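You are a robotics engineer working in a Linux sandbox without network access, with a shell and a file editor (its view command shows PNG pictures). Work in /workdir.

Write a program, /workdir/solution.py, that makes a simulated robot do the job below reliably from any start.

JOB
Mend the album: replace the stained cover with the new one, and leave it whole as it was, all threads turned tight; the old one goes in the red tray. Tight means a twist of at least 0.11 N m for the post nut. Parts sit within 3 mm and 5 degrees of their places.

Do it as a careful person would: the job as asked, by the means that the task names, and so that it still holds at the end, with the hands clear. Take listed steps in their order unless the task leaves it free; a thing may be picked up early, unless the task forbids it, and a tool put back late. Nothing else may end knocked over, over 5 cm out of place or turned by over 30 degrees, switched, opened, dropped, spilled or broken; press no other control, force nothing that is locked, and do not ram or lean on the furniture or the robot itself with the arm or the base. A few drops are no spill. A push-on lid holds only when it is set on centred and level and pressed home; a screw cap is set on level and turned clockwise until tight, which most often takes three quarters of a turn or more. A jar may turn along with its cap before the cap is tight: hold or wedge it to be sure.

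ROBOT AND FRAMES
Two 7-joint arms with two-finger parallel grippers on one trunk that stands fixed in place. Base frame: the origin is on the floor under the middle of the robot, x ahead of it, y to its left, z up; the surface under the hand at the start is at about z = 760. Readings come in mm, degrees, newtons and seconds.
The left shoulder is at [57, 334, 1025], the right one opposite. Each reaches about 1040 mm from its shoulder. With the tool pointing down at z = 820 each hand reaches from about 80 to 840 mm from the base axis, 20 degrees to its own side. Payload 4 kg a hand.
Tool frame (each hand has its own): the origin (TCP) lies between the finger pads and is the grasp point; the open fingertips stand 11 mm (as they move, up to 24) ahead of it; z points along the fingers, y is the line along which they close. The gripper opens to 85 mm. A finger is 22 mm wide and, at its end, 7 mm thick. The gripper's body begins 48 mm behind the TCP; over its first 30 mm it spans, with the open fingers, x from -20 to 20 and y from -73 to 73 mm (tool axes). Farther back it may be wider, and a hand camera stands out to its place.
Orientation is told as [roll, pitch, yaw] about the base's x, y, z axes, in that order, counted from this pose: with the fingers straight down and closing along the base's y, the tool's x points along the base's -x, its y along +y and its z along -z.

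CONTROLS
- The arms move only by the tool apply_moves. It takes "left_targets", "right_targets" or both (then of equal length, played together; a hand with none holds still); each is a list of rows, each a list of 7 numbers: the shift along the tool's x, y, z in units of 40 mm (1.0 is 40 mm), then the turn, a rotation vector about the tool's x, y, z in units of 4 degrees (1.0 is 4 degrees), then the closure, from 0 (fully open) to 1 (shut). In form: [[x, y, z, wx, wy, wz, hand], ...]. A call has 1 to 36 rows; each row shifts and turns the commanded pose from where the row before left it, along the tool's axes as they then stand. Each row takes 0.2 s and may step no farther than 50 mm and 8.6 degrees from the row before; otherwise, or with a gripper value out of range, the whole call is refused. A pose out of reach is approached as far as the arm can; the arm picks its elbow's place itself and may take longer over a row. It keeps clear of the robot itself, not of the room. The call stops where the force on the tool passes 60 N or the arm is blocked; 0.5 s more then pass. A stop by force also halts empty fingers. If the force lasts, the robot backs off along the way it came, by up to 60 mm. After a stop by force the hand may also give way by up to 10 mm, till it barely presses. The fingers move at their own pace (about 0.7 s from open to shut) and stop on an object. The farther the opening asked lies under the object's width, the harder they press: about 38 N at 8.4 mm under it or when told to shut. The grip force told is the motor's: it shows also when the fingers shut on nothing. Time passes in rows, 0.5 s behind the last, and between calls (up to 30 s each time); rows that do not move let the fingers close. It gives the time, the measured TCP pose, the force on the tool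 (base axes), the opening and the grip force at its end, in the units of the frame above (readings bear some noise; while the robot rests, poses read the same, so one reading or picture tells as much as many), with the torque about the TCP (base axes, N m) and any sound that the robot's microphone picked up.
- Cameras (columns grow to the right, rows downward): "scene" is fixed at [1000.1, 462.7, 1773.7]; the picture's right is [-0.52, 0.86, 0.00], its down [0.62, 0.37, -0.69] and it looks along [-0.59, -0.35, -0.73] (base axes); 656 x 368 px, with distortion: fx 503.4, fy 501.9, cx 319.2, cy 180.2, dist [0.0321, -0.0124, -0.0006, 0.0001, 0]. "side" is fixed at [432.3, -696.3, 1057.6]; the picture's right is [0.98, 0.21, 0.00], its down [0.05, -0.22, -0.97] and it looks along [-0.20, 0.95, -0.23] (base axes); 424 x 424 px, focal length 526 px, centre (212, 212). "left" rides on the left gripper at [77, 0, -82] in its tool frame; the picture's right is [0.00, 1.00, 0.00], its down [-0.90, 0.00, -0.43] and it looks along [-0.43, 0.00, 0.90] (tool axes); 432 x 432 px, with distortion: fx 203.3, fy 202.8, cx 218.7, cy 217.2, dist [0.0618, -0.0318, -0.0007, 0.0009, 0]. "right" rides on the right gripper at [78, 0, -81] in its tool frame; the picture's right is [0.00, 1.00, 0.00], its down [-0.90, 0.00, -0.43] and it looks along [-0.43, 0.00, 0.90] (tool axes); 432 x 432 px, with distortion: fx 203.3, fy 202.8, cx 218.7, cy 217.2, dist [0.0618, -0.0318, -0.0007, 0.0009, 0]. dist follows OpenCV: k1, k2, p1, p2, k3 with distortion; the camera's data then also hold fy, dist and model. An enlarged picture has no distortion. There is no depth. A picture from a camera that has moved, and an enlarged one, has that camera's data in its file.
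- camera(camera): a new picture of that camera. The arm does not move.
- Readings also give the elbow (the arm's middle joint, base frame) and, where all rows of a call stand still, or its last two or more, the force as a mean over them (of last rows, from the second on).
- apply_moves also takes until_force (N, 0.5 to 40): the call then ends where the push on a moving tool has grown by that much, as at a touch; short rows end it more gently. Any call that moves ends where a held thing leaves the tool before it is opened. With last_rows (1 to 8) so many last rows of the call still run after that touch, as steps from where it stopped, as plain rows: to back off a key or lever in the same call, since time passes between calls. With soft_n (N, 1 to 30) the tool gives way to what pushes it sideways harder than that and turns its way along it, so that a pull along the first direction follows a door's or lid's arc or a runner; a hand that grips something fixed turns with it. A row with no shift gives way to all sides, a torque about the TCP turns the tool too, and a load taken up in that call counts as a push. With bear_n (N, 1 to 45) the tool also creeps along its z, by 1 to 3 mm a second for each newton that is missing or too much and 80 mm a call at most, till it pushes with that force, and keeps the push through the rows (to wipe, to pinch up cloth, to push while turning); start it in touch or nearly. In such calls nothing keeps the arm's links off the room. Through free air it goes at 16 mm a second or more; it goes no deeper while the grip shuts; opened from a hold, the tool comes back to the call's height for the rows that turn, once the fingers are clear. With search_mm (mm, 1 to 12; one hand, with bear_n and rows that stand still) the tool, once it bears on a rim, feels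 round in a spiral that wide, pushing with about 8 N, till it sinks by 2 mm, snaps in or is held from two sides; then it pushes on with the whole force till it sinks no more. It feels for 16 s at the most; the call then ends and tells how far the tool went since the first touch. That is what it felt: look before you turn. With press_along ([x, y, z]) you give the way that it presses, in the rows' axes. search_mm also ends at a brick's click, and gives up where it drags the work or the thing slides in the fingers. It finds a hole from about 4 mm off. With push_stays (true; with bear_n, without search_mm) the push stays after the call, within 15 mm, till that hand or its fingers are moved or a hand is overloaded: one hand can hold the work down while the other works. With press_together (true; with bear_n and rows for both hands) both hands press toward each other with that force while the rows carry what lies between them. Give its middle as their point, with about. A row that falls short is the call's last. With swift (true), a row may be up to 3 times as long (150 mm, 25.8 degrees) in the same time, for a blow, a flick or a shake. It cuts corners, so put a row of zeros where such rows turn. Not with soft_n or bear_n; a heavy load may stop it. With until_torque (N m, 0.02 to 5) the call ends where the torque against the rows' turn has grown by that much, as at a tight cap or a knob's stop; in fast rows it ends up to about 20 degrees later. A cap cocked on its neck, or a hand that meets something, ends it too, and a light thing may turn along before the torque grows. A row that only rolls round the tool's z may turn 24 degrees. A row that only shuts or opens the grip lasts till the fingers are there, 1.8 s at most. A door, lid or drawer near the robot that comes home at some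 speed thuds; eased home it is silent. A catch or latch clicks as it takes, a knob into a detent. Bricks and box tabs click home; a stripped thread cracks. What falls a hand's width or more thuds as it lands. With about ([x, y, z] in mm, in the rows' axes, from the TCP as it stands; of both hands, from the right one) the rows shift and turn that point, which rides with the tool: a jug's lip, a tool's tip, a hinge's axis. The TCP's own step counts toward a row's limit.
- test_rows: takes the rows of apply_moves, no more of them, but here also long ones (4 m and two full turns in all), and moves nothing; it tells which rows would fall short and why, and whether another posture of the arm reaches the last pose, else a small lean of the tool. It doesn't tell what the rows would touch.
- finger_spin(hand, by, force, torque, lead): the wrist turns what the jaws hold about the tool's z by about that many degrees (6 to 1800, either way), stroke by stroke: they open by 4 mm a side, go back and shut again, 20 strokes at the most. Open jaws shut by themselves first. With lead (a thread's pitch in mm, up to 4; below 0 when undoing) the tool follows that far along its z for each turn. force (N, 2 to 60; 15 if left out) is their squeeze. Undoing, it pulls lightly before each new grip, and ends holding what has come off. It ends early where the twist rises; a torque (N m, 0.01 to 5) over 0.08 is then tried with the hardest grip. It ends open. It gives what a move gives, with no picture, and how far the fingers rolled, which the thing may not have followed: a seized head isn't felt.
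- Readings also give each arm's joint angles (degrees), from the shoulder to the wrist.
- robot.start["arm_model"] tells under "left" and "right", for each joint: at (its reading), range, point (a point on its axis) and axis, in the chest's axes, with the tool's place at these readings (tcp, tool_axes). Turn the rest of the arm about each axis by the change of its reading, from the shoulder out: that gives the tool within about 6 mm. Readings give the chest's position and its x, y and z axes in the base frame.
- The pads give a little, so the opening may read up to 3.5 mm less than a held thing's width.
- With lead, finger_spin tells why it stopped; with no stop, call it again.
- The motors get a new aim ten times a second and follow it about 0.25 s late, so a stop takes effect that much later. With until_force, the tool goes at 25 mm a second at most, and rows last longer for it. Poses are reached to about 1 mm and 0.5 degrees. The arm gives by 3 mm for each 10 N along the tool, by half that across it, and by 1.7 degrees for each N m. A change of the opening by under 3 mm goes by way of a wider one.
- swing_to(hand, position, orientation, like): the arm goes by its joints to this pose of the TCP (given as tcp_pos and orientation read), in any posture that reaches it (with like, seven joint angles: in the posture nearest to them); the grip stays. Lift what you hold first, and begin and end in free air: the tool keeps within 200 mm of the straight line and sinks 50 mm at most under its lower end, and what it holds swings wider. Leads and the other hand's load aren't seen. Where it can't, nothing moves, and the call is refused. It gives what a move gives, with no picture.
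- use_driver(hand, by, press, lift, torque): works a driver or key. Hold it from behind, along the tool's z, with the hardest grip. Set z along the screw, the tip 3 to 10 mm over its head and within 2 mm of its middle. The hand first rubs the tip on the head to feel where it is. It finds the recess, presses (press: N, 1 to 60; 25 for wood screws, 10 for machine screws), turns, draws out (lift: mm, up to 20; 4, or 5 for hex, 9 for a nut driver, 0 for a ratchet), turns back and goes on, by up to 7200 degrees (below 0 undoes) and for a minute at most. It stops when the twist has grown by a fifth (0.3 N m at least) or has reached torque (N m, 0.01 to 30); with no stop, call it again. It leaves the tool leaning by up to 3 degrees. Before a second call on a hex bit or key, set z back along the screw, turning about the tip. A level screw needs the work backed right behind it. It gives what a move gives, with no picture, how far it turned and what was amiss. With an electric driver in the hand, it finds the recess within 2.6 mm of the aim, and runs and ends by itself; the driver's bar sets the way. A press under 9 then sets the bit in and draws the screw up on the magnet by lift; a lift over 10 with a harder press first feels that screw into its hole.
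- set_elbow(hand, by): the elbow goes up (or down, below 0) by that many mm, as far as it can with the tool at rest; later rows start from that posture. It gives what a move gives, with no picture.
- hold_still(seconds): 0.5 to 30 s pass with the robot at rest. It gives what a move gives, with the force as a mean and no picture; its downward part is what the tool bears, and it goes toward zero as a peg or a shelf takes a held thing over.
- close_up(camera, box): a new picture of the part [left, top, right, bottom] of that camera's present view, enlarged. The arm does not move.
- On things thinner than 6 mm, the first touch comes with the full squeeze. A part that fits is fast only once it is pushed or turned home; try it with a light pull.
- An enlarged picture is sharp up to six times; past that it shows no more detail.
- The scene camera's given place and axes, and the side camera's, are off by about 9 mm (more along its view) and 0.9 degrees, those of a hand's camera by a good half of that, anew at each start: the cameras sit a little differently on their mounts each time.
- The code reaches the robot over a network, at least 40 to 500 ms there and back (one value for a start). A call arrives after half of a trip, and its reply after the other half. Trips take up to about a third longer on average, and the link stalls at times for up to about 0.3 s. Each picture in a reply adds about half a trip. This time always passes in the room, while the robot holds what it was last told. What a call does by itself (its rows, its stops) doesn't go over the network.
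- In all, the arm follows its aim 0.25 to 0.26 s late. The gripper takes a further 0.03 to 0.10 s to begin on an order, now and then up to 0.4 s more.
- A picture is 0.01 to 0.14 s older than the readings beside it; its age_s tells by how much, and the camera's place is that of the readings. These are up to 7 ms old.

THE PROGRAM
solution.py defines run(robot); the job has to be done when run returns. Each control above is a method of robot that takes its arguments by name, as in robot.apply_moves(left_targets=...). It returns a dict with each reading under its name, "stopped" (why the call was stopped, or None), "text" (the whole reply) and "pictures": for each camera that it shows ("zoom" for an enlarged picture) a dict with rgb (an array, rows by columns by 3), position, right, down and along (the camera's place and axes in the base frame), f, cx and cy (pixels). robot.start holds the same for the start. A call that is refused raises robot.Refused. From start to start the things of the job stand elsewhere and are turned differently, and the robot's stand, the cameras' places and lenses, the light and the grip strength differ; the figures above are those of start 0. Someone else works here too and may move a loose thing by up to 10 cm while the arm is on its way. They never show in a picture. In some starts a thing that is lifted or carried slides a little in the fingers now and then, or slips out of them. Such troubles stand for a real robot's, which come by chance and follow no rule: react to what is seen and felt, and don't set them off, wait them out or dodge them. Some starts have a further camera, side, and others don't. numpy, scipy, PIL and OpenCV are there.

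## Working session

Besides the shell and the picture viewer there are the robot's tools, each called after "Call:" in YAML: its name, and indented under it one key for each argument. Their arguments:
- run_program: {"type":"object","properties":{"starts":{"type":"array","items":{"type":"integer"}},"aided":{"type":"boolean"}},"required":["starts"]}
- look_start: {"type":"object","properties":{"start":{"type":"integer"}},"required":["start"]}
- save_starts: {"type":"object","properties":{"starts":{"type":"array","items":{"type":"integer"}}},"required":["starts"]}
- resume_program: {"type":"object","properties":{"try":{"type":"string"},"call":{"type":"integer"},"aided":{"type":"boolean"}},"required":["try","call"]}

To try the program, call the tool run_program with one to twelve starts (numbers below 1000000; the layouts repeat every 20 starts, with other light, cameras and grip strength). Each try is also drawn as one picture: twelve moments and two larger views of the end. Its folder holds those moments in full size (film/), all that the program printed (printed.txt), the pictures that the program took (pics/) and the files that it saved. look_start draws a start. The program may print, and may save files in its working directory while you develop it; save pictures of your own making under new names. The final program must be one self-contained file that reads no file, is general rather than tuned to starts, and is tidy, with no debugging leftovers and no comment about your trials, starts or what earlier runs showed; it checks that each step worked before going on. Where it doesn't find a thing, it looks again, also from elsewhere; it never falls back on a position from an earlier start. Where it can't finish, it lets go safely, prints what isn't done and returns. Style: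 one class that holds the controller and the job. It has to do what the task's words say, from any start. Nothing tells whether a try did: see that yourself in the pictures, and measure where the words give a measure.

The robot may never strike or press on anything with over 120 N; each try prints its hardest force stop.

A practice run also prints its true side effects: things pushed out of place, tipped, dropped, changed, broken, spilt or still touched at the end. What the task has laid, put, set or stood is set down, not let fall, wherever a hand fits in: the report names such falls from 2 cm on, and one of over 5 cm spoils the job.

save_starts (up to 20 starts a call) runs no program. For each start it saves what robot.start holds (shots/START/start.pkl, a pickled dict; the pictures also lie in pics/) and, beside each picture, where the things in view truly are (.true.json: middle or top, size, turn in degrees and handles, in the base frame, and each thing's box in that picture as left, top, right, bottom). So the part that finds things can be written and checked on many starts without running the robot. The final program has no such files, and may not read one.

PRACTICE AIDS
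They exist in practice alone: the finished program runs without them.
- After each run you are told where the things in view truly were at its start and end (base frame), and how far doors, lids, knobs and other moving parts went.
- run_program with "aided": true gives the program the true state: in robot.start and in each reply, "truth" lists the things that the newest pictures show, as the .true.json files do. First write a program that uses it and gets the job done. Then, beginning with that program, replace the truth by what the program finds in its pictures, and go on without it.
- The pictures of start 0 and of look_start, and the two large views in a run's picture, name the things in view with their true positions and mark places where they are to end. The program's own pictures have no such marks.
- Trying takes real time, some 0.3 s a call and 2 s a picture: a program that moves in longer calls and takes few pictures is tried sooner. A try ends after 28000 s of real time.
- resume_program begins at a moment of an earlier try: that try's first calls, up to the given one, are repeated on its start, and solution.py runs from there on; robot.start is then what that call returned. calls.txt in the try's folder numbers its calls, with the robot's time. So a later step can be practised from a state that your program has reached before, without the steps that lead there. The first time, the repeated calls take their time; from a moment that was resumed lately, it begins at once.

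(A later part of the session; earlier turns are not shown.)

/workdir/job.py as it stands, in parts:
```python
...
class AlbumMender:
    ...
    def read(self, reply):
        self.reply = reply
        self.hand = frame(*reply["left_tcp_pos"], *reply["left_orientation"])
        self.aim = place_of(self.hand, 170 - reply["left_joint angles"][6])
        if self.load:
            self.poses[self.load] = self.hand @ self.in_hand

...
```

```bash
cd /workdir && sed -n 420,820p job.py
```

```text
            spots = self.free_spots(name) if toppled(name, self.poses[name]) else None
            if room < -1 or not self.approach(name, hand, 4.0 if room > 2 else 2.2):
                self.pull_clear(name)
            elif spots:
                self.turn_over(name, spots)
            else:
                self.grip(name)
                self.lift(name)
                return
            self.unsure.add(name)
            self.find(name)
        raise LookupError(f"no hold is found on the {name}")

    def way_out(self, name):
        """The slide that gives the fingers the most room at a part; short and unhindered if it can be."""
        pose, options = self.poses[name], []
        body = to_base(pose, fill(PARTS[name].boxes, 8))
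        body[:, Z] = np.maximum(body[:, Z], body[:, Z].min() + 3)
        for turn in range(0, 360, 20):
            cost = 0.0
            for length in range(10, 101, 10):
                shift = to_base(frame(yaw=turn), [length, 0, 0])
                end = body.mean(0) + shift
                cost += 0.1 + 0.5 * max(0, -self.clearance(body + shift, name))
                cost += 0.3 * (max(0, self.front_edge() + 10 - end[X])
                               + max(0, np.linalg.norm(end[:2] - SHOULDER) - REACH))
                room = self.best_grasp(name, moved(pose, *shift))[1]
                options.append((room - cost, shift * (length + 6) / length))
                if room >= 4 or cost > 10:
                    break
        return max(options, key=lambda option: option[0])[1]

    def pull_clear(self, name):
        """Slide a part, under the shut fingertips, away from what keeps the fingers from it."""
        if self.on_album(name):
            raise RuntimeError(f"the fingers do not get down beside the {name}")
        print(f"No room at the {name}; pulling it clear.")
        self.rise()
        shift, top = self.way_out(name), to_base(self.poses[name], middle_of(PARTS[name]) * [1, 1, 0] + [0, 0, 6])
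        top[Z] += 7 if PARTS[name] is NUT else 0
        hand, _ = self.roomiest(name, [frame(*top, yaw=yaw) @ frame(offset, 0, TIP)
                                       for offset, yaw in grid((0, 6, -6), range(0, 360, 15))], 0)
        self.set_opening(0)
        self.travel(moved(hand, z=14))
        self.feel_down(22, 22)
        self.play(self.pause(3) + self.rows_by(shift, 4), bear_n=5)
        self.rise()

    def turn_over(self, name, spots):
        """Lift a toppled nut and set it down with the hand leaning so as to turn it toward upright."""
        print(f"The {name} has toppled; turning it over.")
        self.grip(name)
        pitch = min(55.0, abs(np.degrees(np.arctan2(self.in_hand[X, Z], self.in_hand[Z, Z]))))
        from_middle = frame(*-to_base(self.in_hand, NUT_MIDDLE))
        hands = [kept_above(frame(*spot[:2, 3], self.table + 11, pitch=pitch, yaw=yaw) @ from_middle, self.table)
                 for spot in spots for yaw in sideways_yaws(spot[:3, 3])]
        self.home = self.roomiest(name, hands, NUT.width + 8)[0] @ self.in_hand
        self.lift(name)
        self.set_down()

    def set_down(self):
        """Lay the load at its home."""
        name = self.load
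        target = self.home @ np.linalg.inv(self.in_hand)
        above = moved(target, z=POST_TOP + 10 + self.table - to_base(self.home, corners_of(PARTS[name]))[:, Z].min())
        self.travel(above)
        self.settle(above, 1.5)
        self.feel_down(self.aim[Z] - target[Z, 3] + 8, 14)
        if self.aim[Z] > target[Z, 3] + 9:
            raise RuntimeError(f"something lies where the {name} is to go")
        self.release(name)

    def set_down_elsewhere(self):
        if self.load.endswith("cover") or toppled(self.load, self.in_hand):
            self.feel_down(self.aim[Z] - self.table - TIP + 8, 60)
            self.release(self.load)
        else:
            self.home = self.free_spots(self.load)[0]
            self.set_down()

    def let_go(self):
        """After trouble: set down what is held, at its home or else where it can be, and lift the hand."""
        for way in (self.set_down, self.set_down_elsewhere):
            try:
                if self.load:
                    way()
            except (RuntimeError, self.robot.Refused) as trouble:
                print(f"While setting down: {trouble}.")
        self.load = None
        if self.closure == 1:
            self.play(self.rows_easing() + self.rows_opening(self.reply["left_opening"] + 8))
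        self.rise(10)
        if self.reply["left_joint angles"][5] < 0:   # the wrist has flipped over
            self.play(self.rows_up(150))
            self.swing("left", *OUTLOOKS[0], 0)

    def lower_on_posts(self, seat, tolerance):
        """Lower the load's holes over the posts, circling if it catches; tell whether it reached its seat."""
        above = frame(*seat[:2, 3], self.table + POST_TOP + 3, yaw=heading(seat))
        self.travel(moved(above, z=7) @ np.linalg.inv(self.in_hand))
        self.sight_load()
        self.settle(above @ np.linalg.inv(self.in_hand), 0.3)
        self.feel_down(self.poses[self.load][Z, 3] - seat[Z, 3] + 3, 40)
        for radius in (0.0, 1.0, 2.0):
            circle = [to_base(frame(yaw=turn), [radius, 0, 0]) for turn in range(0, 361, 45) if radius]
            steps = np.diff([np.zeros(3), *circle, np.zeros(3)], axis=0)
            self.play([row for step in steps for row in self.rows_by(step)] + self.pause(4), bear_n=3.5)
            if -4 < self.poses[self.load][Z, 3] - seat[Z, 3] < tolerance:
                return True
        return False

    # ----- the nuts -----

    def nut_height(self, name):
        return self.poses[name][Z, 3] - self.table

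    def count_stroke(self, name, rise):
        self.poses[name][Z, 3] = self.table + np.clip(self.nut_height(name) + rise, STRIP_TOP, THREAD_TOP)

    def nut_grasp(self, name, yaw):
        return moved(facing(self.poses[name], yaw), z=NUT.hold)

    def reach_nut(self, name, yaw):
        if not self.approach(name, self.nut_grasp(name, yaw)):
            raise RuntimeError(f"the fingers do not get down beside the {name}")

    def take_hold(self, name):
        """See the nut between the open fingers, centre them on it and grip it."""
        if not self.recognise(name):
            raise RuntimeError(f"the {name} is no longer between the fingers")
        self.settle(self.nut_grasp(name, self.aim[YAW]), 0.6)
        self.grip(name)

    def wind_back(self, yaw):
        """Open the fingers, lift them clear of the strip, and roll the hand back for the next stroke."""
        self.play(self.rows_easing() + self.rows_opening(NUT.width + 8) + self.rows_up(3) + self.rows_twisting(yaw))

    def is_threaded(self):
        """Whether a light pull on the gripped nut meets the album's weight; if so, ease it back."""
        self.play(self.rows_easing() + self.rows_up(4.5, 2.5) + self.pause(6))
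        threaded = self.reply["left_mean force"][Z] < -1.4
        if threaded:
            self.play(self.rows_up(-4.5, 1.5))
        return threaded

    def barely_on(self, name):
        return self.nut_height(name) > THREAD_TOP - 1.2

    def unscrew(self, name):
        """Turn a nut off its post, stroke by stroke, and lift it."""
        self.reach_nut(name, STROKE_CCW if self.barely_on(name) else STROKE_CW)
        if self.barely_on(name):   # if caught in the thread's very end, it only comes off after a turn inward
            self.take_hold(name)
            if not self.is_threaded():
                self.lift(name)
                return
            self.play(self.rows_twisting(STROKE_CW, 8.2), bear_n=7, until_torque=0.2)
            self.count_stroke(name, -STROKE_RISE)
            self.wind_back(STROKE_CW)
        for _ in range(14):
            self.take_hold(name)
            if self.nut_height(name) < STRIP_TOP + 0.6:
                self.play(self.rows_twisting(self.aim[YAW] + 30, 6), bear_n=9)
            self.play(self.rows_twisting(STROKE_CCW))
            self.count_stroke(name, STROKE_RISE)
            if self.barely_on(name) and not self.is_threaded():
                self.lift(name)
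                return
            self.wind_back(STROKE_CW)
        raise RuntimeError(f"the {name} does not come off")

    def gauge_nut(self, name):
        """Rest the held nut on the strip, to feel how low it sits in the fingers."""
        spot = facing(self.poses["album"] @ frame(0.3 * SEATS[name][X, 3], 0, STRIP_TOP), STROKE_CCW)
        self.travel(moved(spot, z=9) @ np.linalg.inv(self.in_hand))
        if not self.feel_down(13, 13):
            raise RuntimeError("the strip is not felt")
        self.play(self.pause(4), bear_n=3)
        self.in_hand = moved(self.in_hand, z=STRIP_TOP - self.nut_height(name))
        self.read(self.reply)

    def start_nut(self, name):
        """Seat the held nut on its post and turn it onto the thread; tell whether it took."""
        self.find_album()
        spot = facing(self.poses["album"] @ frame(SEATS[name][X, 3]), STROKE_CCW)
        self.stand_over(spot[:3, 3] + [0, 0, POST_TOP], STROKE_CCW)
        seat = moved(self.sight_posts(spot, [0], STRIP_TOP), z=THREAD_TOP)
        self.gauge_nut(name)
        if not self.lower_on_posts(seat, 1.0) and not self.is_threaded():
            return False
        self.load, self.poses[name] = None, seat
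        axis = (FLIP @ self.in_hand[:3, 3]).tolist()
        self.play(self.rows_twisting(STROKE_CW, 8.2), bear_n=7, until_torque=0.2, about=axis)
        if not self.is_threaded():
            self.lift(name)
            return False
        self.count_stroke(name, -STROKE_RISE)
        self.wind_back(STROKE_CCW)
        return True

    def holds_twist(self):
        """Whether two small further turns both meet the twist of a tight nut."""
        for _ in range(2):
            self.play(self.rows_twisting(self.aim[YAW] - 4, 2.5), bear_n=9)
            if self.reply["left_torque"][Z] < TIGHT:
                return False
        return True

    def tighten(self, name):
        """Turn a nut down, stroke by stroke, until it is tight; the push keeps the album from turning."""
        for _ in range(14):
            self.take_hold(name)
            rate = 24.0 if self.nut_height(name) > STRIP_TOP + 1.8 else 8.2
            if self.play(self.rows_twisting(STROKE_CW, rate), bear_n=9, until_torque=0.22) and self.holds_twist():
                self.release(name)
                return
            self.count_stroke(name, STROKE_RISE * (self.aim[YAW] - STROKE_CCW) / (STROKE_CCW - STROKE_CW))
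            self.wind_back(STROKE_CCW)
        raise RuntimeError(f"the {name} does not get tight")

    # ----- the steps of the job -----

    def park_right_hand(self):
        start = frame(*self.reply["right_tcp_pos"], *self.reply["right_orientation"])
        way = FLIP @ to_local(start, [*PARKING, self.table + 320])
        count = int(np.linalg.norm(way) / 40) + 1
        self.read(self.robot.apply_moves(right_targets=[[*(way / count / 40).tolist(), 0, 0, 0, 0]] * count))
        if self.reply["stopped"]:
            raise RuntimeError(self.reply["stopped"])
        self.swing("right", *PARKING, 90)

    def touch_table(self):
        spot = self.free_spots("near nut")[0]
        self.set_opening(0)
        self.travel(moved(spot, z=140))
        if not self.feel_down(140 - TIP + 50, 62):
            raise RuntimeError("the table is not felt")
        self.play(self.pause(5), bear_n=3)
        self.table = self.hand[Z, 3] - TIP
        self.rise()

    def calibrate(self):
        """Learn how the camera sits from four views of the old cover; tell whether they agree."""
        part, pose, views = PARTS[self.top], self.poses[self.top], []
        self.set_opening(85)
        for turn, height, aside in ((0, 160, 50), (0, 120, -50), (100, 190, 0), (190, 130, 0)):
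            self.stand_over(to_base(pose, middle_of(part)), heading(pose) + turn, height, aside)
            views.append(self.look(to_base(pose, corners_of(part) * [1.2, 1.2, 1])))
        seen = [fit([view], part.edges, pose, (8, 8, 10, 1, 1, 3))[0] for view in views]
        mount = self.mount
        for _ in range(3):
            matches = [match(view, part.edges, shown, 2.5) for view, shown in zip(views, seen)]
            pose, error = solve(views, matches, pose, (20, 20, 0, 0, 0, 10), (8, 8, 8, 1, 1, 1))
            mount, seen, views = mount @ error, [pose] * len(views), [corrected(view, error) for view in views]
        agreed = min(agreement(view, part.edges, pose) for view in views)
        if agreed < 0.7 or likeness(views[0], part, pose) < part.likeness:
            return False
        self.mount = mount
        self.move_album(pose)
        return True

    def get_ready(self, name):
        """Find the album by its cover, feel the table's height, and learn how the camera sits."""
        self.park_right_hand()
        for guess in self.sightings(name):
            self.poses.clear()
            self.move_album(guess)
            self.touch_table()
            self.move_album(guess)
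            if self.calibrate():
                return
        raise LookupError("the album is nowhere to be seen")

    def find_supply(self, name):
        self.find(name)
        self.poses["cover rest"] = moved(self.poses[name], z=-12)

    def take_off(self, name):
        """Take a nut or the strip off the posts and lay it on the table."""
        spot = self.free_spots(name)[0]
        self.find_album()
        self.find(name)
        if PARTS[name] is NUT and self.on_album(name):
            self.unscrew(name)
        else:
            self.pick(name)
        self.home = spot
        self.set_down()
        self.find(name)
        if self.poses[name][Z, 3] > self.table + 3 or lean(self.poses[name]) > 5:
            raise RuntimeError(f"the {name} does not lie on the table")

    def in_tray(self, name):
        x, y, z = abs(to_local(self.poses["tray"], to_base(self.poses[name], corners_of(PARTS[name])))).max(0)
        return x < 95 and y < 75 and z < TRAY_FLOOR + 14

    def discard(self, name):
        """See to it that the old cover lies in the tray."""
        self.find("tray")
        if self.top == name:
            self.find_album()
        else:
            self.find(name)
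        if not self.in_tray(name):
            self.pick(name)
            self.home = self.poses["tray"] @ IN_TRAY
            self.find("tray")
            self.home = self.poses["tray"] @ IN_TRAY
            self.sight_load()
            self.set_down()
            self.find(name)
        if not self.in_tray(name):
            raise RuntimeError(f"the {name} does not lie in the tray")

    def put_on(self, name):
        """Lay the new cover or the strip over the posts."""
        self.find(name)
        self.pick(name)
        foot = SEATS[name][Z, 3]
        for _ in range(3):
            self.find_album()
            self.move_album(self.sight_posts(self.poses["album"], [-POST_X, POST_X], foot))
            if self.lower_on_posts(self.poses["album"] @ SEATS[name], 3.0):
                break
            self.rise(7)
        else:
            raise RuntimeError(f"the {name} does not go over the posts")
        self.release(name)
        self.find(name)
        under = frame(*self.poses[name][:2, 3], self.table, yaw=heading(self.poses[name]))
        posts = self.sight_posts(under, [-POST_X, POST_X], foot + PARTS[name].boxes[-1][-1])
        self.top = "new cover"
        self.move_album(posts)

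    def screw_on(self, name):
        """Put a nut on its post and turn it tight."""
        self.find_album()
        self.find(name)
        if self.on_album(name) and self.barely_on(name):
            self.take_off(name)
        if self.on_album(name):
            self.reach_nut(name, STROKE_CCW)
        else:
            self.pick(name)
            if not any(self.start_nut(name) for _ in range(2)):
                raise RuntimeError(f"the {name} does not take the thread")
        self.tighten(name)
        if self.nut_height(name) > STRIP_TOP + 1.5:
            self.take_off(name)
            raise RuntimeError(f"the {name} jammed before it was down")

    def check_album(self, name):
        self.find_album()
        for nut in ("near nut", "far nut"):
            self.find(nut)
            if not self.on_album(nut):
                raise RuntimeError(f"the {nut} is not on the {name}")

    def attempt(self, step, name):
        """Try a step on a part until it works, with a fresh look at the part after each trouble."""
        tries = TRIES
        while tries > 0:
            try:
                step(name)
                return True
            except (RuntimeError, LookupError, self.robot.Refused) as trouble:
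                print(f"Trouble: {trouble}.")
                tries -= TRIES / 2 if isinstance(trouble, LookupError) else 1
                self.unsure.add(name)
                with contextlib.suppress(RuntimeError, self.robot.Refused):
                    self.let_go()
        return False

    def mend(self):
        steps = [("find", self.get_ready, "stained cover"),
                 ("find", self.find, "tray"),
                 ("find", self.find_supply, "new cover"),
                 ("take off", self.take_off, "near nut"),
                 ("take off", self.take_off, "far nut"),
                 ("take off", self.take_off, "strip"),
                 ("discard", self.discard, "stained cover"),
                 ("put on", self.put_on, "new cover"),
                 ("put on", self.put_on, "strip"),
                 ("screw on", self.screw_on, "near nut"),
                 ("screw on", self.screw_on, "far nut"),
                 ("check", self.discard, "stained cover"),
                 ("check", self.check_album, "album")]
        while steps and self.attempt(*steps[0][1:]):
            steps.pop(0)
        with contextlib.suppress(RuntimeError, self.robot.Refused):
            self.travel(frame(*OUTLOOKS[0], self.table + 300))
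        undone = "; ".join(f"{verb} the {name}" for verb, _, name in steps)
        print(f"Not done: {undone}." if undone else "The album is mended.")


def run(robot):
    AlbumMender(robot).mend()
```

```bash
cd /workdir && cat dev.py x3.py tl.py lg ed.py mv.py off2.py
```

```text
# ---- development wrapper (not part of the final program) ----
import pickle, time, sys, traceback
np.set_printoptions(precision=1, suppress=True, linewidth=200)
_fit, _fit_postures = fit, fit_postures
LOG = open("log.txt", "w")
def log(*a): print(*a, file=LOG, flush=True)
_print = print
def print(*a, **k):
    if "file" in k or a[0][:5] in ("robot", "TIME ", "Not d", "The a") or "Error" in a[0]: _print(*a, **k)
    if "file" not in k: log("##", *a)
NM = {"strip": "spine strip", "near nut": "post nut", "far nut": "post nut", "tray": "red tray"}
QUIET = [0]
def report(tag, views, name, pose, p, q):
    e = ""
    c = [t for v in views for t in v.truth if t["name"] == NM.get(name, name) and "centre" in t]
    if c:
        mid = to_base(p, middle_of(PARTS[name])); t = min(c, key=lambda t: np.linalg.norm(np.array(t["centre"]) - mid))
        e = f"err {mid - t['centre']} yaw {wrap(heading(p) - t.get('yaw', 0) - 90):.1f} tilt {t.get('tilt')}"
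    log(f"      {tag} v{[v.n for v in views]} {name} q={q:.2f} {place_of(p)} moved {place_of(np.linalg.inv(pose) @ p)} {e}" + (f" lean {lean(p):.0f}" if lean(p) > 2 else ""))
def fit(views, edges, pose, spreads):
    p, q = _fit(views, edges, pose, spreads)
    if not QUIET[0]: report("fit", views, next((n for n, t in PARTS.items() if getattr(t, "edges", None) is edges), "posts"), pose, p, q)
    return p, q
def fit_postures(views, part, spot, table):
    QUIET[0] = 1; p, q = _fit_postures(views, part, spot, table); QUIET[0] = 0
    report("fit", views, next(n for n, t in PARTS.items() if t is part), spot, p, q); return p, q
class Dev(AlbumMender):
    n = 0; depth = 0; calls = 0; faults = {}; rng = np.random.default_rng(0)
    def look(self, points=None):
        v = super().look(points); Dev.n += 1; v.n = Dev.n; v.truth = self.robot.last.get("truth", [])
        pic = self.robot.last["pictures"]["zoom"]
        pickle.dump(dict(pic=pic, hand=v.hand, mount=self.mount, opening=v.opening, load=(self.in_hand, self.load), truth=v.truth, poses=dict(self.poses), table=self.table), open(f"v{v.n:03d}.pkl", "wb"))
        return v
    def state(self, tag):
        log("   STATE", tag, [(t["name"][:9], t["centre"], t.get("yaw"), t.get("tilt")) for t in self.look().truth if t["name"] in ("post nut", "album", "spine strip") and "centre" in t])
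    def drop_now(self, rows):
        k = int(self.rng.integers(1, len(rows))); name = self.load; self.load = None
        cl = float(np.clip(0.99 - (PARTS[name].width + 12) / 88.5, 0, 1))
        self.read(self.robot.apply_moves(left_targets=np.array((rows[:k] + [r[:6] + [cl] for r in (rows[k:] + self.pause(3))[:3]])[-36:]).tolist()))
        self.play(self.pause(3)); self.unsure.add(name)
        raise RuntimeError(f"INJECTED drop of the {name} at {self.aim[:3].round()}")
    def play(self, rows, **o):
        if self.load and not o and 4 < len(rows) < 34 and self.faults.get(self.load, 0) > 0 and sys._getframe(1).f_code.co_name in ("travel", "rise") and self.rng.random() < self.chance:
            self.faults[self.load] -= 1; self.drop_now(rows)
        if self.reply["t"] > getattr(self, "limit", 1500): raise KeyboardInterrupt
        try: return super().play(rows, **o)
        finally:
            r = self.reply; Dev.calls += 1
            if o or r["stopped"] or "reach" in r["text"] or sys._getframe(1).f_code.co_name == "is_threaded" and len(rows) > 6:
                log(f"      play t={r['t']} {len(rows)} {({k: v for k, v in o.items() if k != 'about'})} {self.aim} F{r.get('left_mean force', r['left_contact_force'])} T{r['left_torque'][2]} op {r['left_opening']} {(r['stopped'] or '')[-50:]} {'REACH' if 'reach' in r['text'] else ''}")
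    def settle(self, target, tol):
        c = Dev.calls; super().settle(target, tol)
        log(f"      settle {tol} n={Dev.calls - c} {np.round(place_of(target, self.aim[YAW]) - self.aim, 2).tolist()}")
def traced(name):
    f = getattr(Dev, name)
    def g(self, *a, **k):
        if name == "best_grasp" and sys._getframe(1).f_code.co_name != "pick": return f(self, *a, **k)
        log("  " * Dev.depth + f"{name} {[x for x in a if isinstance(x, str)]} t={self.reply['t']}"); Dev.depth += 1
        try:
            r = f(self, *a, **k)
            if name == "best_grasp": log("  " * Dev.depth + f"clearance {r[1]:.1f} {place_of(r[0])}")
            elif name == "free_spots": log("  " * Dev.depth + f"spot {place_of(r[0])}")
            elif name == "gauge_nut": log("  " * Dev.depth + f"in hand {self.in_hand[:3, 3]}")
            elif r is not None: log("  " * Dev.depth + f"{name} -> {place_of(r) if isinstance(r, np.ndarray) and r.shape == (4, 4) else r}")
            if name == "calibrate": log("table", self.table, "mount", place_of(self.mount), "right", self.reply["right_joint angles"], self.reply["right_elbow"])
            return r
        finally: Dev.depth -= 1
    setattr(Dev, name, g)
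for _n in "get_ready touch_table calibrate find_supply take_off discard put_on screw_on check_album unscrew start_nut tighten is_threaded pick set_down let_go free_spots examine best_grasp lower_on_posts pull_clear turn_over gauge_nut way_out".split(): traced(_n)
class Tap:
    def __init__(s, r): s.r = r; s.start = r.start; s.Refused = r.Refused
    def __getattr__(s, n): return getattr(s.r, n)
    def close_up(s, **k): s.last = s.r.close_up(**k); return s.last
STARTS = np.array([[461,288,1056],[469,275,1074],[433,329,1090],[443,123,1044],[488,393,1058],[494,226,1014],[547,393,1003],[472,414,1062],[505,371,1097],[442,126,1065],[525,281,1019],[472,270,1104],[489,388,1029],[522,347,1002],[415,197,1111],[483,250,1042],[486,243,1041],[508,193,1008],[506,198,1048],[486,242,1061]])
def run(robot):
    t = time.time(); m = Dev(Tap(robot)); k = int(np.linalg.norm(STARTS - robot.start["left_tcp_pos"], axis=1).argmin()); log("layout", k, robot.start["left_tcp_pos"])
    m.rng = np.random.default_rng(int(robot.start["pictures"]["left"]["rgb"].sum()))
    try: experiment(m, k)
    except KeyboardInterrupt: print("TIME LIMIT")
    except Exception: print(traceback.format_exc()[-300:])
    print("robot time", m.reply["t"], "real", round(time.time() - t), "views", Dev.n, "calls", Dev.calls)
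def experiment(m, k):
    m.chance = 0.4
    m.faults = [{"strip": 2}, {"stained cover": 1, "new cover": 1}, {"strip": 1, "new cover": 1}][k % 3]
    m.mend(); m.state("end")
import sys,re,pickle,numpy as np,os
run=sys.argv[1]; d=f'runs/{run}'
last={}; seen=set(); ctx=[]; 
lines=open(d+'/log.txt').read().splitlines()
buf=[]
for i,l in enumerate(lines):
    s=re.sub(' +',' ',l.strip())
    m=re.match(r"(\w+) \[(.*)\] t=([\d.]+)",s)
    if m and m[1] in 'take_off discard put_on screw_on check_album unscrew start_nut tighten pick set_down let_go examine'.split():
        buf.append(f"{m[1]}{'('+m[2].strip(chr(39))+')' if m[2] and l[0]!=' ' else ''}@{i+1}")
    if s.startswith('##'): buf.append(f"[{s[3:70]}]@{i+1}")
    m=re.match(r"fit v\[(.*?)\]",s)
    if m:
        n=int(m[1].split(',')[-1])
        if n in seen: continue
        seen.add(n)
        tr=pickle.load(open(f'{d}/v{n:03d}.pkl','rb'))['truth']
        for t in tr:
            if t['name'] in ('album','red tray','cover rest','cover board','blank board') and 'centre' in t and t['name']!='blank board':
                p=np.array([*t['centre'][:2],t.get('yaw',0)]); o=last.setdefault(t['name'],p)
                dy=(p[2]-o[2]+180)%360-180
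                if np.linalg.norm((p-o)[:2])>8 or abs(dy)>8:
                    print(' '.join(buf)); buf=[]
                    print(f"   -> v{n}@{i+1} {t['name']} by {(p-o)[:2]} {dy:.0f}deg"); last[t['name']]=p
print(' '.join(buf))
#!/bin/bash
# lg run from to
sed -n "$2,$3p" runs/$1/log.txt | grep -v hand/picture | sed -E "s/ +/ /g; s/\[ /[/g; s/ moved \[[^]]*\]//; s/ tilt (0|None)//; s/'//g; s/ -?0\. -?0\. / /g; s/es on the row.*//; s/until_/u/g" | cut -c1-150
def edit(f,*pairs):
    s=open(f).read()
    for a,b in zip(pairs[::2],pairs[1::2]):
        assert s.count(a)==1,(a,s.count(a)); s=s.replace(a,b)
    open(f,'w').write(s)
import sys,pickle,glob,numpy as np
# prints every jump of a part between consecutive views that show it
for run in sys.argv[1:]:
    last={}; out=[]
    for f in sorted(glob.glob(f'runs/{run}/v???.pkl')):
        d=pickle.load(open(f,'rb')); n=int(f[-7:-4])
        for t in d['truth']:
            if 'centre' not in t or t['name'] in('blank board','album'): continue
            k=t['name']; p=np.array(t['centre'],float)
            if k=='post nut':
                L=last.setdefault(k,[])
                if any(np.linalg.norm(p-q)<7 for q in L): continue
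                L.append(p); out.append(f"v{n}:nut{p.astype(int).tolist()}"+(f"t{t['tilt']}" if t.get('tilt') else '')+('H' if d['load'][1] else ''))
            elif k in last and np.linalg.norm(p-last[k])>12 and not (d['load'][1] and d['load'][1].split()[-1] in k and d['load'][1].split()[0] in k+' strip'):
                out.append(f"v{n}:{k}{last[k].astype(int).tolist()}>{p.astype(int).tolist()}"+(f"t{t['tilt']}" if t.get('tilt') else '')); last[k]=p
            elif k not in last: last[k]=p
    print(run,' '.join(out).replace(', ',','))
from vis import *
import pickle,glob,time,os
np.set_printoptions(precision=2,suppress=True,linewidth=220)
NM={'strip':'spine strip','near nut':'post nut','far nut':'post nut','tray':'red tray'}
def V(run,n):
    d=pickle.load(open(f'runs/{run}/v{n:03d}.pkl','rb')); ih,nm=d['load']
    v=make_view(d['pic'],d['mount'],d['hand'],d['opening'],(ih,PARTS[nm]) if nm else None); v.truth=d['truth']; v.poses=d['poses']; v.table=d['table']; v.n=n; return v
def true(v,name,p=None):
    p=v.hand[:2,3] if p is None else p
    t=min([t for t in v.truth if t['name']==NM.get(name,name) and 'centre' in t],key=lambda t:np.linalg.norm(np.array(t['centre'][:2])-p))
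    return frame(*t['centre'][:2],t['foot_top_z'][0],yaw=t['yaw']+90)@frame(y=43 if 'cover' in name or name=='album' else 0)
def diff(a,b): return place_of(np.linalg.inv(b)@a)
def draw(v,items,sc=1):
    im=cv2.resize((v.rgb*255).astype('u1'),None,fx=sc,fy=sc,interpolation=cv2.INTER_CUBIC)
    for e,p in items:
        pts,n,px,w=match(v,e,p,3.); s=v.focal/np.linalg.norm(p[:3,3]-v.camera[:3,3])
        for u,q,ww in zip(project(v,to_base(p,pts)),px,w):
            cv2.circle(im,tuple(int(x) for x in ((u+.5)*sc-.5)*8),10,(0,255,0) if ww>.15 and np.linalg.norm(u-q)<max(1,.3*s) else (255,0,255),-1,cv2.LINE_AA,3)
    return im[:,:,::-1]
def mosaic(ims,cols,sz,out='t.png'):
    ims=[cv2.resize(np.ascontiguousarray(i),(sz,sz),interpolation=cv2.INTER_AREA) for i in ims]
    while len(ims)%cols: ims.append(np.zeros_like(ims[0]))
    cv2.imwrite(out,np.vstack([np.hstack(ims[i:i+cols]) for i in range(0,len(ims),cols)]))
```

```bash
cd /workdir && cat vis.py job.py dev.py x3.py > solution.py && python -c "import ast;ast.parse(open('solution.py').read())"
```

```text
(no output)
```

Call:
run_program:
  starts: [108,109,110,111,112,113,114,115,116,117,118,119]
  aided: true

```text
start 108: the program ran to its end; ended at 1300 s after 548 calls; force stops 0; side effects: none; picture: runs/022_start108/film.png
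truly, at the start (base frame, mm): album middle [419.0, 64.0, 784.0], turned -92.0 degrees; new cover middle [375.0, 227.0, 777.0], turned -118.0 degrees; spine strip middle [420.0, 107.0, 796.0], turned -92.0 degrees; post nut middle [378.0, 109.0, 805.0], turned -92.0 degrees; post nut middle [462.0, 105.0, 805.0], turned -92.0 degrees; stained cover middle [419.0, 64.0, 787.0], turned -92.0 degrees; red tray top [377.0, -170.0, 764.0], turned -90.0 degrees; cover board middle [615.0, 170.0, 761.0], turned -87.0 degrees; red tray middle [377.0, -170.0, 771.0], turned -90.0 degrees; bone folder middle [725.0, 238.0, 763.0], turned -82.0 degrees; blank board middle [615.0, -80.0, 761.0], turned 2.0 degrees; blank board middle [620.0, 20.0, 761.0], turned -3.0 degrees; eraser middle [730.0, 110.0, 766.0], turned -70.0 degrees
truly, at the end (base frame, mm): album middle [418.0, 60.0, 784.0], turned -95.0 degrees; new cover middle [418.0, 60.0, 787.0], turned -95.0 degrees; spine strip middle [422.0, 103.0, 796.0], turned -95.0 degrees; post nut middle [380.0, 106.0, 805.0], turned 22.0 degrees; post nut middle [464.0, 99.0, 805.0], turned 18.0 degrees; stained cover middle [377.0, -181.0, 769.0], turned -90.0 degrees; red tray top [377.0, -170.0, 764.0], turned -90.0 degrees; blank board middle [620.0, 20.0, 761.0], turned -3.0 degrees; cover rest middle [375.0, 227.0, 766.0], turned -28.0 degrees; cover board middle [615.0, 170.0, 761.0], turned -87.0 degrees; blank board middle [615.0, -80.0, 761.0], turned 2.0 degrees; red tray middle [377.0, -170.0, 771.0], turned -90.0 degrees; curved needle middle [548.0, -599.0, 763.0], turned 84.0 degrees; eraser middle [730.0, 110.0, 766.0], turned -70.0 degrees; red thread middle [618.0, -601.0, 763.0]; red thread tail middle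 [608.0, -621.0, 763.0]
truly, parts that move: lamp switch turns from -12 (shut) to 12 (open) degrees: 12 at the start, 12 to 12 on the way, 12 at the end
The album is mended.
robot time 1299.4 real 2702 views 118 calls 426

start 109: the program ran to its end; ended at 1155 s after 497 calls; force stops 0; side effects: none; picture: runs/022_start109/film.png
truly, at the start (base frame, mm): album middle [500.0, -34.0, 784.0], turned -110.0 degrees; new cover middle [489.0, 159.0, 777.0], turned -91.0 degrees; spine strip middle [515.0, 6.0, 796.0], turned -110.0 degrees; post nut middle [475.0, 21.0, 805.0], turned -110.0 degrees; post nut middle [554.0, -8.0, 805.0], turned -110.0 degrees; stained cover middle [500.0, -34.0, 787.0], turned -110.0 degrees; red tray top [477.0, -220.0, 764.0], turned -90.0 degrees; red tray middle [477.0, -220.0, 771.0], turned -90.0 degrees; cover board middle [715.0, 120.0, 761.0], turned -87.0 degrees; bone folder middle [825.0, 188.0, 763.0], turned -82.0 degrees; blank board middle [720.0, -30.0, 761.0], turned -3.0 degrees; blank board middle [715.0, -130.0, 761.0], turned 2.0 degrees
truly, at the end (base frame, mm): album middle [500.0, -43.0, 784.0], turned -109.0 degrees; new cover middle [500.0, -42.0, 787.0], turned -109.0 degrees; spine strip middle [515.0, -2.0, 796.0], turned -109.0 degrees; post nut middle [474.0, 11.0, 805.0], turned -7.0 degrees; post nut middle [554.0, -16.0, 805.0], turned 27.0 degrees; stained cover middle [477.0, -228.0, 769.0], turned -90.0 degrees; red tray top [477.0, -220.0, 764.0], turned -90.0 degrees; cover rest middle [489.0, 159.0, 766.0], turned -1.0 degrees; red tray middle [477.0, -220.0, 771.0], turned -90.0 degrees; cover board middle [715.0, 120.0, 761.0], turned -87.0 degrees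; blank board middle [720.0, -30.0, 761.0], turned -3.0 degrees; blank board middle [715.0, -130.0, 761.0], turned 2.0 degrees
truly, parts that move: lamp switch turns from -12 (shut) to 12 (open) degrees: 12 at the start, 12 to 12 on the way, 12 at the end
The album is mended.
robot time 1154.6 real 2364 views 113 calls 379

start 110: the program ran to its end; ended at 1060 s after 502 calls; force stops 0; side effects: none; picture: runs/022_start110/film.png
truly, at the start (base frame, mm): album middle [456.0, -15.0, 784.0], turned -73.0 degrees; new cover middle [494.0, 150.0, 777.0], turned -105.0 degrees; spine strip middle [444.0, 26.0, 796.0], turned -73.0 degrees; post nut middle [403.0, 13.0, 805.0], turned -73.0 degrees; post nut middle [484.0, 38.0, 805.0], turned -73.0 degrees; stained cover middle [456.0, -15.0, 787.0], turned -73.0 degrees; red tray top [427.0, -220.0, 764.0], turned -90.0 degrees; red tray middle [427.0, -220.0, 771.0], turned -90.0 degrees; cover board middle [665.0, 120.0, 761.0], turned -87.0 degrees; blank board middle [670.0, -30.0, 761.0], turned -3.0 degrees; blank board middle [665.0, -130.0, 761.0], turned 2.0 degrees; bone folder middle [775.0, 188.0, 763.0], turned -82.0 degrees
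truly, at the end (base frame, mm): album middle [460.0, -16.0, 784.0], turned -68.0 degrees; new cover middle [460.0, -16.0, 787.0], turned -68.0 degrees; spine strip middle [444.0, 24.0, 796.0], turned -68.0 degrees; post nut middle [405.0, 8.0, 805.0], turned 29.0 degrees; post nut middle [483.0, 39.0, 805.0], turned 61.0 degrees; stained cover middle [426.0, -229.0, 769.0], turned -90.0 degrees; red tray top [427.0, -220.0, 764.0], turned -90.0 degrees; cover rest middle [494.0, 150.0, 766.0], turned -15.0 degrees; cover board middle [665.0, 120.0, 761.0], turned -87.0 degrees; blank board middle [670.0, -30.0, 761.0], turned -3.0 degrees; red tray middle [427.0, -220.0, 771.0], turned -90.0 degrees; blank board middle [665.0, -130.0, 761.0], turned 2.0 degrees; curved needle middle [598.0, -649.0, 763.0], turned 84.0 degrees; eraser middle [780.0, 60.0, 766.0], turned -70.0 degrees
The album is mended.
robot time 1059.6 real 2256 views 112 calls 386

start 111: the program ran to its end; ended at 1060 s after 423 calls; force stops 0; side effects: album cover old was dropped, not set down; picture: runs/022_start111/film.png
truly, at the start (base frame, mm): album middle [506.0, 22.0, 784.0], turned -78.0 degrees; new cover middle [476.0, 239.0, 777.0], turned -102.0 degrees; spine strip middle [496.0, 64.0, 796.0], turned -78.0 degrees; post nut middle [455.0, 55.0, 805.0], turned -78.0 degrees; post nut middle [537.0, 73.0, 805.0], turned -78.0 degrees; stained cover middle [506.0, 22.0, 787.0], turned -78.0 degrees; red tray top [477.0, -170.0, 764.0], turned -90.0 degrees; red tray middle [477.0, -170.0, 771.0], turned -90.0 degrees; blank board middle [715.0, -80.0, 761.0], turned 2.0 degrees; cover board middle [715.0, 170.0, 761.0], turned -87.0 degrees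; blank board middle [720.0, 20.0, 761.0], turned -3.0 degrees
truly, at the end (base frame, mm): album middle [508.0, 19.0, 784.0], turned -77.0 degrees; new cover middle [476.0, 239.0, 777.0], turned -102.0 degrees; spine strip middle [587.0, 153.0, 763.0], turned -75.0 degrees; post nut middle [486.0, 119.0, 766.0], turned -99.0 degrees; post nut middle [437.0, 128.0, 766.0], turned 130.0 degrees; stained cover middle [378.0, -28.0, 775.0], turned -91.0 degrees; red tray top [477.0, -170.0, 764.0], turned -90.0 degrees; red tray middle [477.0, -170.0, 771.0], turned -90.0 degrees; blank board middle [720.0, 20.0, 761.0], turned -3.0 degrees; blank board middle [715.0, -80.0, 761.0], turned 2.0 degrees; cover board middle [715.0, 170.0, 761.0], turned -87.0 degrees; curved needle middle [648.0, -599.0, 763.0], turned 84.0 degrees
Not done: discard the stained cover; put on the new cover; put on the strip; screw on the near nut; screw on the far nut; check the stained cover; check the album.
robot time 1060.0 real 2308 views 127 calls 290

start 112: the program ran to its end; ended at 1505 s after 613 calls; force stops 0; side effects: none; picture: runs/022_start112/film.png
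truly, at the start (base frame, mm): album middle [492.0, 133.0, 784.0], turned -96.0 degrees; new cover middle [515.0, 317.0, 777.0], turned -102.0 degrees; spine strip middle [497.0, 176.0, 796.0], turned -96.0 degrees; post nut middle [455.0, 180.0, 805.0], turned -96.0 degrees; post nut middle [539.0, 172.0, 805.0], turned -96.0 degrees; stained cover middle [492.0, 133.0, 787.0], turned -96.0 degrees; red tray top [477.0, -70.0, 764.0], turned -90.0 degrees; red tray middle [477.0, -70.0, 771.0], turned -90.0 degrees; cover board middle [715.0, 270.0, 761.0], turned -87.0 degrees; bone folder middle [825.0, 339.0, 763.0], turned -82.0 degrees; blank board middle [715.0, 20.0, 761.0], turned 2.0 degrees
truly, at the end (base frame, mm): album middle [501.0, 139.0, 784.0], turned -92.0 degrees; new cover middle [501.0, 140.0, 787.0], turned -92.0 degrees; spine strip middle [503.0, 183.0, 796.0], turned -93.0 degrees; post nut middle [461.0, 184.0, 805.0], turned 13.0 degrees; post nut middle [545.0, 181.0, 810.0], turned -163.0 degrees; stained cover middle [477.0, -81.0, 769.0], turned -90.0 degrees; red tray top [477.0, -70.0, 764.0], turned -90.0 degrees; cover rest middle [515.0, 317.0, 766.0], turned -12.0 degrees; blank board middle [720.0, 120.0, 761.0], turned -3.0 degrees; cover board middle [715.0, 270.0, 761.0], turned -87.0 degrees; blank board middle [715.0, 20.0, 761.0], turned 2.0 degrees; red tray middle [477.0, -70.0, 771.0], turned -90.0 degrees; eraser middle [830.0, 210.0, 766.0], turned -70.0 degrees; bone folder middle [825.0, 339.0, 763.0], turned -82.0 degrees; pencil middle [845.0, 50.0, 764.0], turned 82.0 degrees; ruler middle [895.0, 150.0, 761.0], turned -88.0 degrees
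TIME LIMIT
robot time 1504.8 real 2753 views 143 calls 465

start 113: the program ran to its end; ended at 1413 s after 597 calls; force stops 0; side effects: none; picture: runs/022_start113/film.png
truly, at the start (base frame, mm): album middle [560.0, 84.0, 784.0], turned -55.0 degrees; new cover middle [526.0, 279.0, 777.0], turned -67.0 degrees; spine strip middle [535.0, 119.0, 796.0], turned -55.0 degrees; post nut middle [501.0, 94.0, 805.0], turned -55.0 degrees; post nut middle [570.0, 143.0, 805.0], turned -55.0 degrees; stained cover middle [560.0, 84.0, 787.0], turned -55.0 degrees; red tray top [527.0, -120.0, 764.0], turned -90.0 degrees; red tray middle [527.0, -120.0, 771.0], turned -90.0 degrees; cover board middle [765.0, 220.0, 761.0], turned -87.0 degrees; bone folder middle [875.0, 288.0, 763.0], turned -82.0 degrees; blank board middle [770.0, 70.0, 761.0], turned -3.0 degrees
truly, at the end (base frame, mm): album middle [561.0, 76.0, 784.0], turned -45.0 degrees; new cover middle [561.0, 76.0, 787.0], turned -45.0 degrees; spine strip middle [531.0, 107.0, 796.0], turned -45.0 degrees; post nut middle [501.0, 76.0, 805.0], turned 11.0 degrees; post nut middle [560.0, 136.0, 805.0], turned 62.0 degrees; stained cover middle [527.0, -128.0, 769.0], turned -90.0 degrees; red tray top [527.0, -120.0, 764.0], turned -90.0 degrees; red tray middle [527.0, -120.0, 771.0], turned -90.0 degrees; cover rest middle [526.0, 279.0, 766.0], turned 23.0 degrees; blank board middle [770.0, 70.0, 761.0], turned -3.0 degrees; blank board middle [765.0, -30.0, 761.0], turned 2.0 degrees
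The album is mended.
robot time 1412.7 real 2638 views 138 calls 455

start 114: the program ran to its end; ended at 1070 s after 517 calls; force stops 0; side effects: none; picture: runs/022_start114/film.png
truly, at the start (base frame, mm): album middle [487.0, 55.0, 784.0], turned -89.0 degrees; new cover middle [537.0, 232.0, 777.0], turned -55.0 degrees; spine strip middle [487.0, 98.0, 796.0], turned -89.0 degrees; post nut middle [445.0, 97.0, 805.0], turned -89.0 degrees; post nut middle [529.0, 98.0, 805.0], turned -89.0 degrees; stained cover middle [487.0, 55.0, 787.0], turned -89.0 degrees; red tray top [477.0, -170.0, 764.0], turned -90.0 degrees; red tray middle [477.0, -170.0, 771.0], turned -90.0 degrees; cover board middle [715.0, 170.0, 761.0], turned -87.0 degrees; bone folder middle [825.0, 238.0, 763.0], turned -82.0 degrees; blank board middle [715.0, -80.0, 761.0], turned 2.0 degrees
truly, at the end (base frame, mm): album middle [503.0, 53.0, 784.0], turned -88.0 degrees; new cover middle [503.0, 52.0, 787.0], turned -88.0 degrees; spine strip middle [502.0, 96.0, 796.0], turned -88.0 degrees; post nut middle [460.0, 94.0, 805.0], turned 27.0 degrees; post nut middle [544.0, 98.0, 805.0], turned 26.0 degrees; stained cover middle [475.0, -180.0, 769.0], turned -90.0 degrees; red tray top [477.0, -170.0, 764.0], turned -90.0 degrees; cover rest middle [537.0, 232.0, 766.0], turned 35.0 degrees; red tray middle [477.0, -170.0, 771.0], turned -90.0 degrees; blank board middle [720.0, 20.0, 761.0], turned -3.0 degrees; cover board middle [715.0, 170.0, 761.0], turned -87.0 degrees; blank board middle [715.0, -80.0, 761.0], turned 2.0 degrees; curved needle middle [648.0, -599.0, 763.0], turned 84.0 degrees
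The album is mended.
robot time 1069.9 real 2237 views 109 calls 401

start 115: the program ran to its end; ended at 1012 s after 472 calls; force stops 0; side effects: none; picture: runs/022_start115/film.png
truly, at the start (base frame, mm): album middle [376.0, 40.0, 784.0], turned -109.0 degrees; new cover middle [372.0, 239.0, 777.0], turned -61.0 degrees; spine strip middle [390.0, 81.0, 796.0], turned -109.0 degrees; post nut middle [350.0, 94.0, 805.0], turned -109.0 degrees; post nut middle [430.0, 68.0, 805.0], turned -109.0 degrees; stained cover middle [376.0, 40.0, 787.0], turned -109.0 degrees; red tray top [377.0, -170.0, 764.0], turned -90.0 degrees; red tray middle [377.0, -170.0, 771.0], turned -90.0 degrees; blank board middle [615.0, -80.0, 761.0], turned 2.0 degrees; cover board middle [615.0, 170.0, 761.0], turned -87.0 degrees; bone folder middle [725.0, 238.0, 763.0], turned -82.0 degrees; blank board middle [620.0, 20.0, 761.0], turned -3.0 degrees; pencil middle [745.0, -50.0, 764.0], turned 82.0 degrees; lamp post middle [944.0, 342.0, 1115.0], turned to 0.0 degrees (shut 0.0, open 60.0); eraser middle [730.0, 110.0, 766.0], turned -70.0 degrees
truly, at the end (base frame, mm): album middle [375.0, 29.0, 784.0], turned -98.0 degrees; new cover middle [375.0, 29.0, 787.0], turned -98.0 degrees; spine strip middle [381.0, 72.0, 796.0], turned 82.0 degrees; post nut middle [340.0, 78.0, 805.0], turned 15.0 degrees; post nut middle [423.0, 66.0, 805.0], turned 26.0 degrees; stained cover middle [377.0, -179.0, 769.0], turned -90.0 degrees; red tray top [377.0, -170.0, 764.0], turned -90.0 degrees; blank board middle [620.0, 20.0, 761.0], turned -3.0 degrees; cover rest middle [372.0, 239.0, 766.0], turned 29.0 degrees; cover board middle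 [615.0, 170.0, 761.0], turned -87.0 degrees; blank board middle [615.0, -80.0, 761.0], turned 2.0 degrees; red tray middle [377.0, -170.0, 771.0], turned -90.0 degrees; curved needle middle [548.0, -599.0, 763.0], turned 84.0 degrees; eraser middle [730.0, 110.0, 766.0], turned -70.0 degrees; red thread middle [618.0, -601.0, 763.0]; red thread tail middle [608.0, -621.0, 763.0]
truly, parts that move: lamp post turns from 0 (shut) to 60 (open) degrees: 0 at the start, 0 to 0 on the way, 0 at the end
The album is mended.
robot time 1012.2 real 2193 views 109 calls 356

start 116: the program ran to its end; ended at 1110 s after 502 calls; force stops 0; side effects: album cover old was dropped, not set down; picture: runs/022_start116/film.png
truly, at the start (base frame, mm): album middle [535.0, 10.0, 784.0], turned -89.0 degrees; new cover middle [484.0, 180.0, 777.0], turned -97.0 degrees; spine strip middle [535.0, 53.0, 796.0], turned -89.0 degrees; post nut middle [493.0, 53.0, 805.0], turned -89.0 degrees; post nut middle [577.0, 54.0, 805.0], turned -89.0 degrees; stained cover middle [535.0, 10.0, 787.0], turned -89.0 degrees; red tray top [477.0, -220.0, 764.0], turned -90.0 degrees; red tray middle [477.0, -220.0, 771.0], turned -90.0 degrees; cover board middle [715.0, 120.0, 761.0], turned -87.0 degrees; blank board middle [715.0, -130.0, 761.0], turned 2.0 degrees; bone folder middle [825.0, 189.0, 763.0], turned -82.0 degrees
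truly, at the end (base frame, mm): album middle [551.0, 12.0, 784.0], turned -87.0 degrees; new cover middle [551.0, 11.0, 787.0], turned -87.0 degrees; spine strip middle [550.0, 54.0, 796.0], turned -87.0 degrees; post nut middle [507.0, 53.0, 805.0], turned 113.0 degrees; post nut middle [591.0, 57.0, 805.0], turned 26.0 degrees; stained cover middle [489.0, -225.0, 769.0], turned -90.0 degrees; red tray top [477.0, -220.0, 764.0], turned -90.0 degrees; cover rest middle [484.0, 180.0, 766.0], turned -7.0 degrees; red tray middle [477.0, -220.0, 771.0], turned -90.0 degrees; cover board middle [715.0, 120.0, 761.0], turned -87.0 degrees; blank board middle [720.0, -30.0, 761.0], turned -3.0 degrees; blank board middle [715.0, -130.0, 761.0], turned 2.0 degrees
The album is mended.
robot time 1109.6 real 2242 views 111 calls 388

start 117: the program ran to its end; ended at 1250 s after 564 calls; force stops 0; side effects: none; picture: runs/022_start117/film.png
truly, at the start (base frame, mm): album middle [453.0, -20.0, 784.0], turned -68.0 degrees; new cover middle [494.0, 146.0, 777.0], turned -95.0 degrees; spine strip middle [437.0, 20.0, 796.0], turned -68.0 degrees; post nut middle [398.0, 5.0, 805.0], turned -68.0 degrees; post nut middle [476.0, 36.0, 805.0], turned -68.0 degrees; stained cover middle [453.0, -20.0, 787.0], turned -68.0 degrees; red tray top [427.0, -220.0, 764.0], turned -90.0 degrees; red tray middle [427.0, -220.0, 771.0], turned -90.0 degrees; cover board middle [665.0, 120.0, 761.0], turned -87.0 degrees; blank board middle [665.0, -130.0, 761.0], turned 2.0 degrees
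truly, at the end (base frame, mm): album middle [435.0, -25.0, 784.0], turned -89.0 degrees; new cover middle [436.0, -25.0, 787.0], turned -89.0 degrees; spine strip middle [435.0, 17.0, 796.0], turned -89.0 degrees; post nut middle [392.0, 17.0, 805.0], turned 35.0 degrees; post nut middle [476.0, 18.0, 805.0], turned 39.0 degrees; stained cover middle [427.0, -230.0, 769.0], turned -90.0 degrees; red tray top [427.0, -220.0, 764.0], turned -90.0 degrees; cover rest middle [494.0, 146.0, 766.0], turned -5.0 degrees; cover board middle [665.0, 120.0, 761.0], turned -87.0 degrees; blank board middle [670.0, -30.0, 761.0], turned -3.0 degrees; red tray middle [427.0, -220.0, 771.0], turned -90.0 degrees; blank board middle [665.0, -130.0, 761.0], turned 2.0 degrees; curved needle middle [598.0, -649.0, 763.0], turned 84.0 degrees; eraser middle [780.0, 60.0, 766.0], turned -70.0 degrees
The album is mended.
robot time 1249.6 real 2577 views 125 calls 436

start 118: the program ran to its end; ended at 1255 s after 500 calls; force stops 0; side effects: none; picture: runs/022_start118/film.png
truly, at the start (base frame, mm): album middle [417.0, -29.0, 784.0], turned -58.0 degrees; new cover middle [370.0, 178.0, 777.0], turned -94.0 degrees; spine strip middle [395.0, 7.0, 796.0], turned -58.0 degrees; post nut middle [359.0, -15.0, 805.0], turned -58.0 degrees; post nut middle [430.0, 29.0, 805.0], turned -58.0 degrees; stained cover middle [417.0, -29.0, 787.0], turned -58.0 degrees; red tray top [377.0, -220.0, 764.0], turned -90.0 degrees; red tray middle [377.0, -220.0, 771.0], turned -90.0 degrees; blank board middle [615.0, -130.0, 761.0], turned 2.0 degrees; blank board middle [620.0, -30.0, 761.0], turned -3.0 degrees; pencil middle [745.0, -100.0, 764.0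], turned 82.0 degrees; cover board middle [615.0, 120.0, 761.0], turned -87.0 degrees; thread roll middle [802.0, -277.0, 783.0], turned -78.0 degrees; eraser middle [730.0, 60.0, 766.0], turned -70.0 degrees; bone folder middle [725.0, 188.0, 763.0], turned -82.0 degrees; ruler middle [795.0, 0.0, 761.0], turned -88.0 degrees
truly, at the end (base frame, mm): album middle [431.0, -36.0, 784.0], turned -53.0 degrees; new cover middle [431.0, -36.0, 787.0], turned -53.0 degrees; spine strip middle [405.0, -1.0, 796.0], turned -53.0 degrees; post nut middle [372.0, -27.0, 805.0], turned 63.0 degrees; post nut middle [439.0, 24.0, 805.0], turned 61.0 degrees; stained cover middle [377.0, -229.0, 769.0], turned -90.0 degrees; red tray top [377.0, -220.0, 764.0], turned -90.0 degrees; cover rest middle [370.0, 178.0, 766.0], turned -4.0 degrees; cover board middle [615.0, 120.0, 761.0], turned -87.0 degrees; blank board middle [620.0, -30.0, 761.0], turned -3.0 degrees; blank board middle [615.0, -130.0, 761.0], turned 2.0 degrees; curved needle middle [548.0, -649.0, 763.0], turned 84.0 degrees; red tray middle [377.0, -220.0, 771.0], turned -90.0 degrees; eraser middle [730.0, 60.0, 766.0], turned -70.0 degrees; bone folder middle [725.0, 188.0, 763.0], turned -82.0 degrees; red thread middle [618.0, -651.0, 763.0]
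The album is mended.
robot time 1254.6 real 2475 views 121 calls 375

start 119: the program ran to its end; ended at 1052 s after 482 calls; force stops 0; side effects: none; picture: runs/022_start119/film.png
truly, at the start (base frame, mm): album middle [477.0, 44.0, 784.0], turned -86.0 degrees; new cover middle [500.0, 211.0, 777.0], turned -118.0 degrees; spine strip middle [475.0, 87.0, 796.0], turned -86.0 degrees; post nut middle [433.0, 85.0, 805.0], turned -86.0 degrees; post nut middle [517.0, 90.0, 805.0], turned -86.0 degrees; stained cover middle [477.0, 44.0, 787.0], turned -86.0 degrees; red tray top [477.0, -120.0, 764.0], turned -90.0 degrees; red tray middle [477.0, -120.0, 771.0], turned -90.0 degrees; cover board middle [715.0, 220.0, 761.0], turned -87.0 degrees; blank board middle [715.0, -30.0, 761.0], turned 2.0 degrees; bone folder middle [825.0, 289.0, 763.0], turned -82.0 degrees
truly, at the end (base frame, mm): album middle [495.0, 43.0, 784.0], turned -79.0 degrees; new cover middle [495.0, 43.0, 787.0], turned -79.0 degrees; spine strip middle [487.0, 84.0, 796.0], turned -79.0 degrees; post nut middle [445.0, 77.0, 805.0], turned 32.0 degrees; post nut middle [528.0, 93.0, 805.0], turned 114.0 degrees; stained cover middle [476.0, -129.0, 769.0], turned -90.0 degrees; red tray top [477.0, -120.0, 764.0], turned -90.0 degrees; cover rest middle [500.0, 211.0, 766.0], turned -28.0 degrees; red tray middle [477.0, -120.0, 771.0], turned -90.0 degrees; blank board middle [720.0, 70.0, 761.0], turned -3.0 degrees; blank board middle [715.0, -30.0, 761.0], turned 2.0 degrees; curved needle middle [648.0, -549.0, 763.0], turned 84.0 degrees; cover board middle [715.0, 220.0, 761.0], turned -87.0 degrees
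truly, parts that move: lamp switch turns from -12 (shut) to 12 (open) degrees: 12 at the start, 12 to 12 on the way, 12 at the end
The album is mended.
robot time 1051.9 real 2187 views 117 calls 361
```

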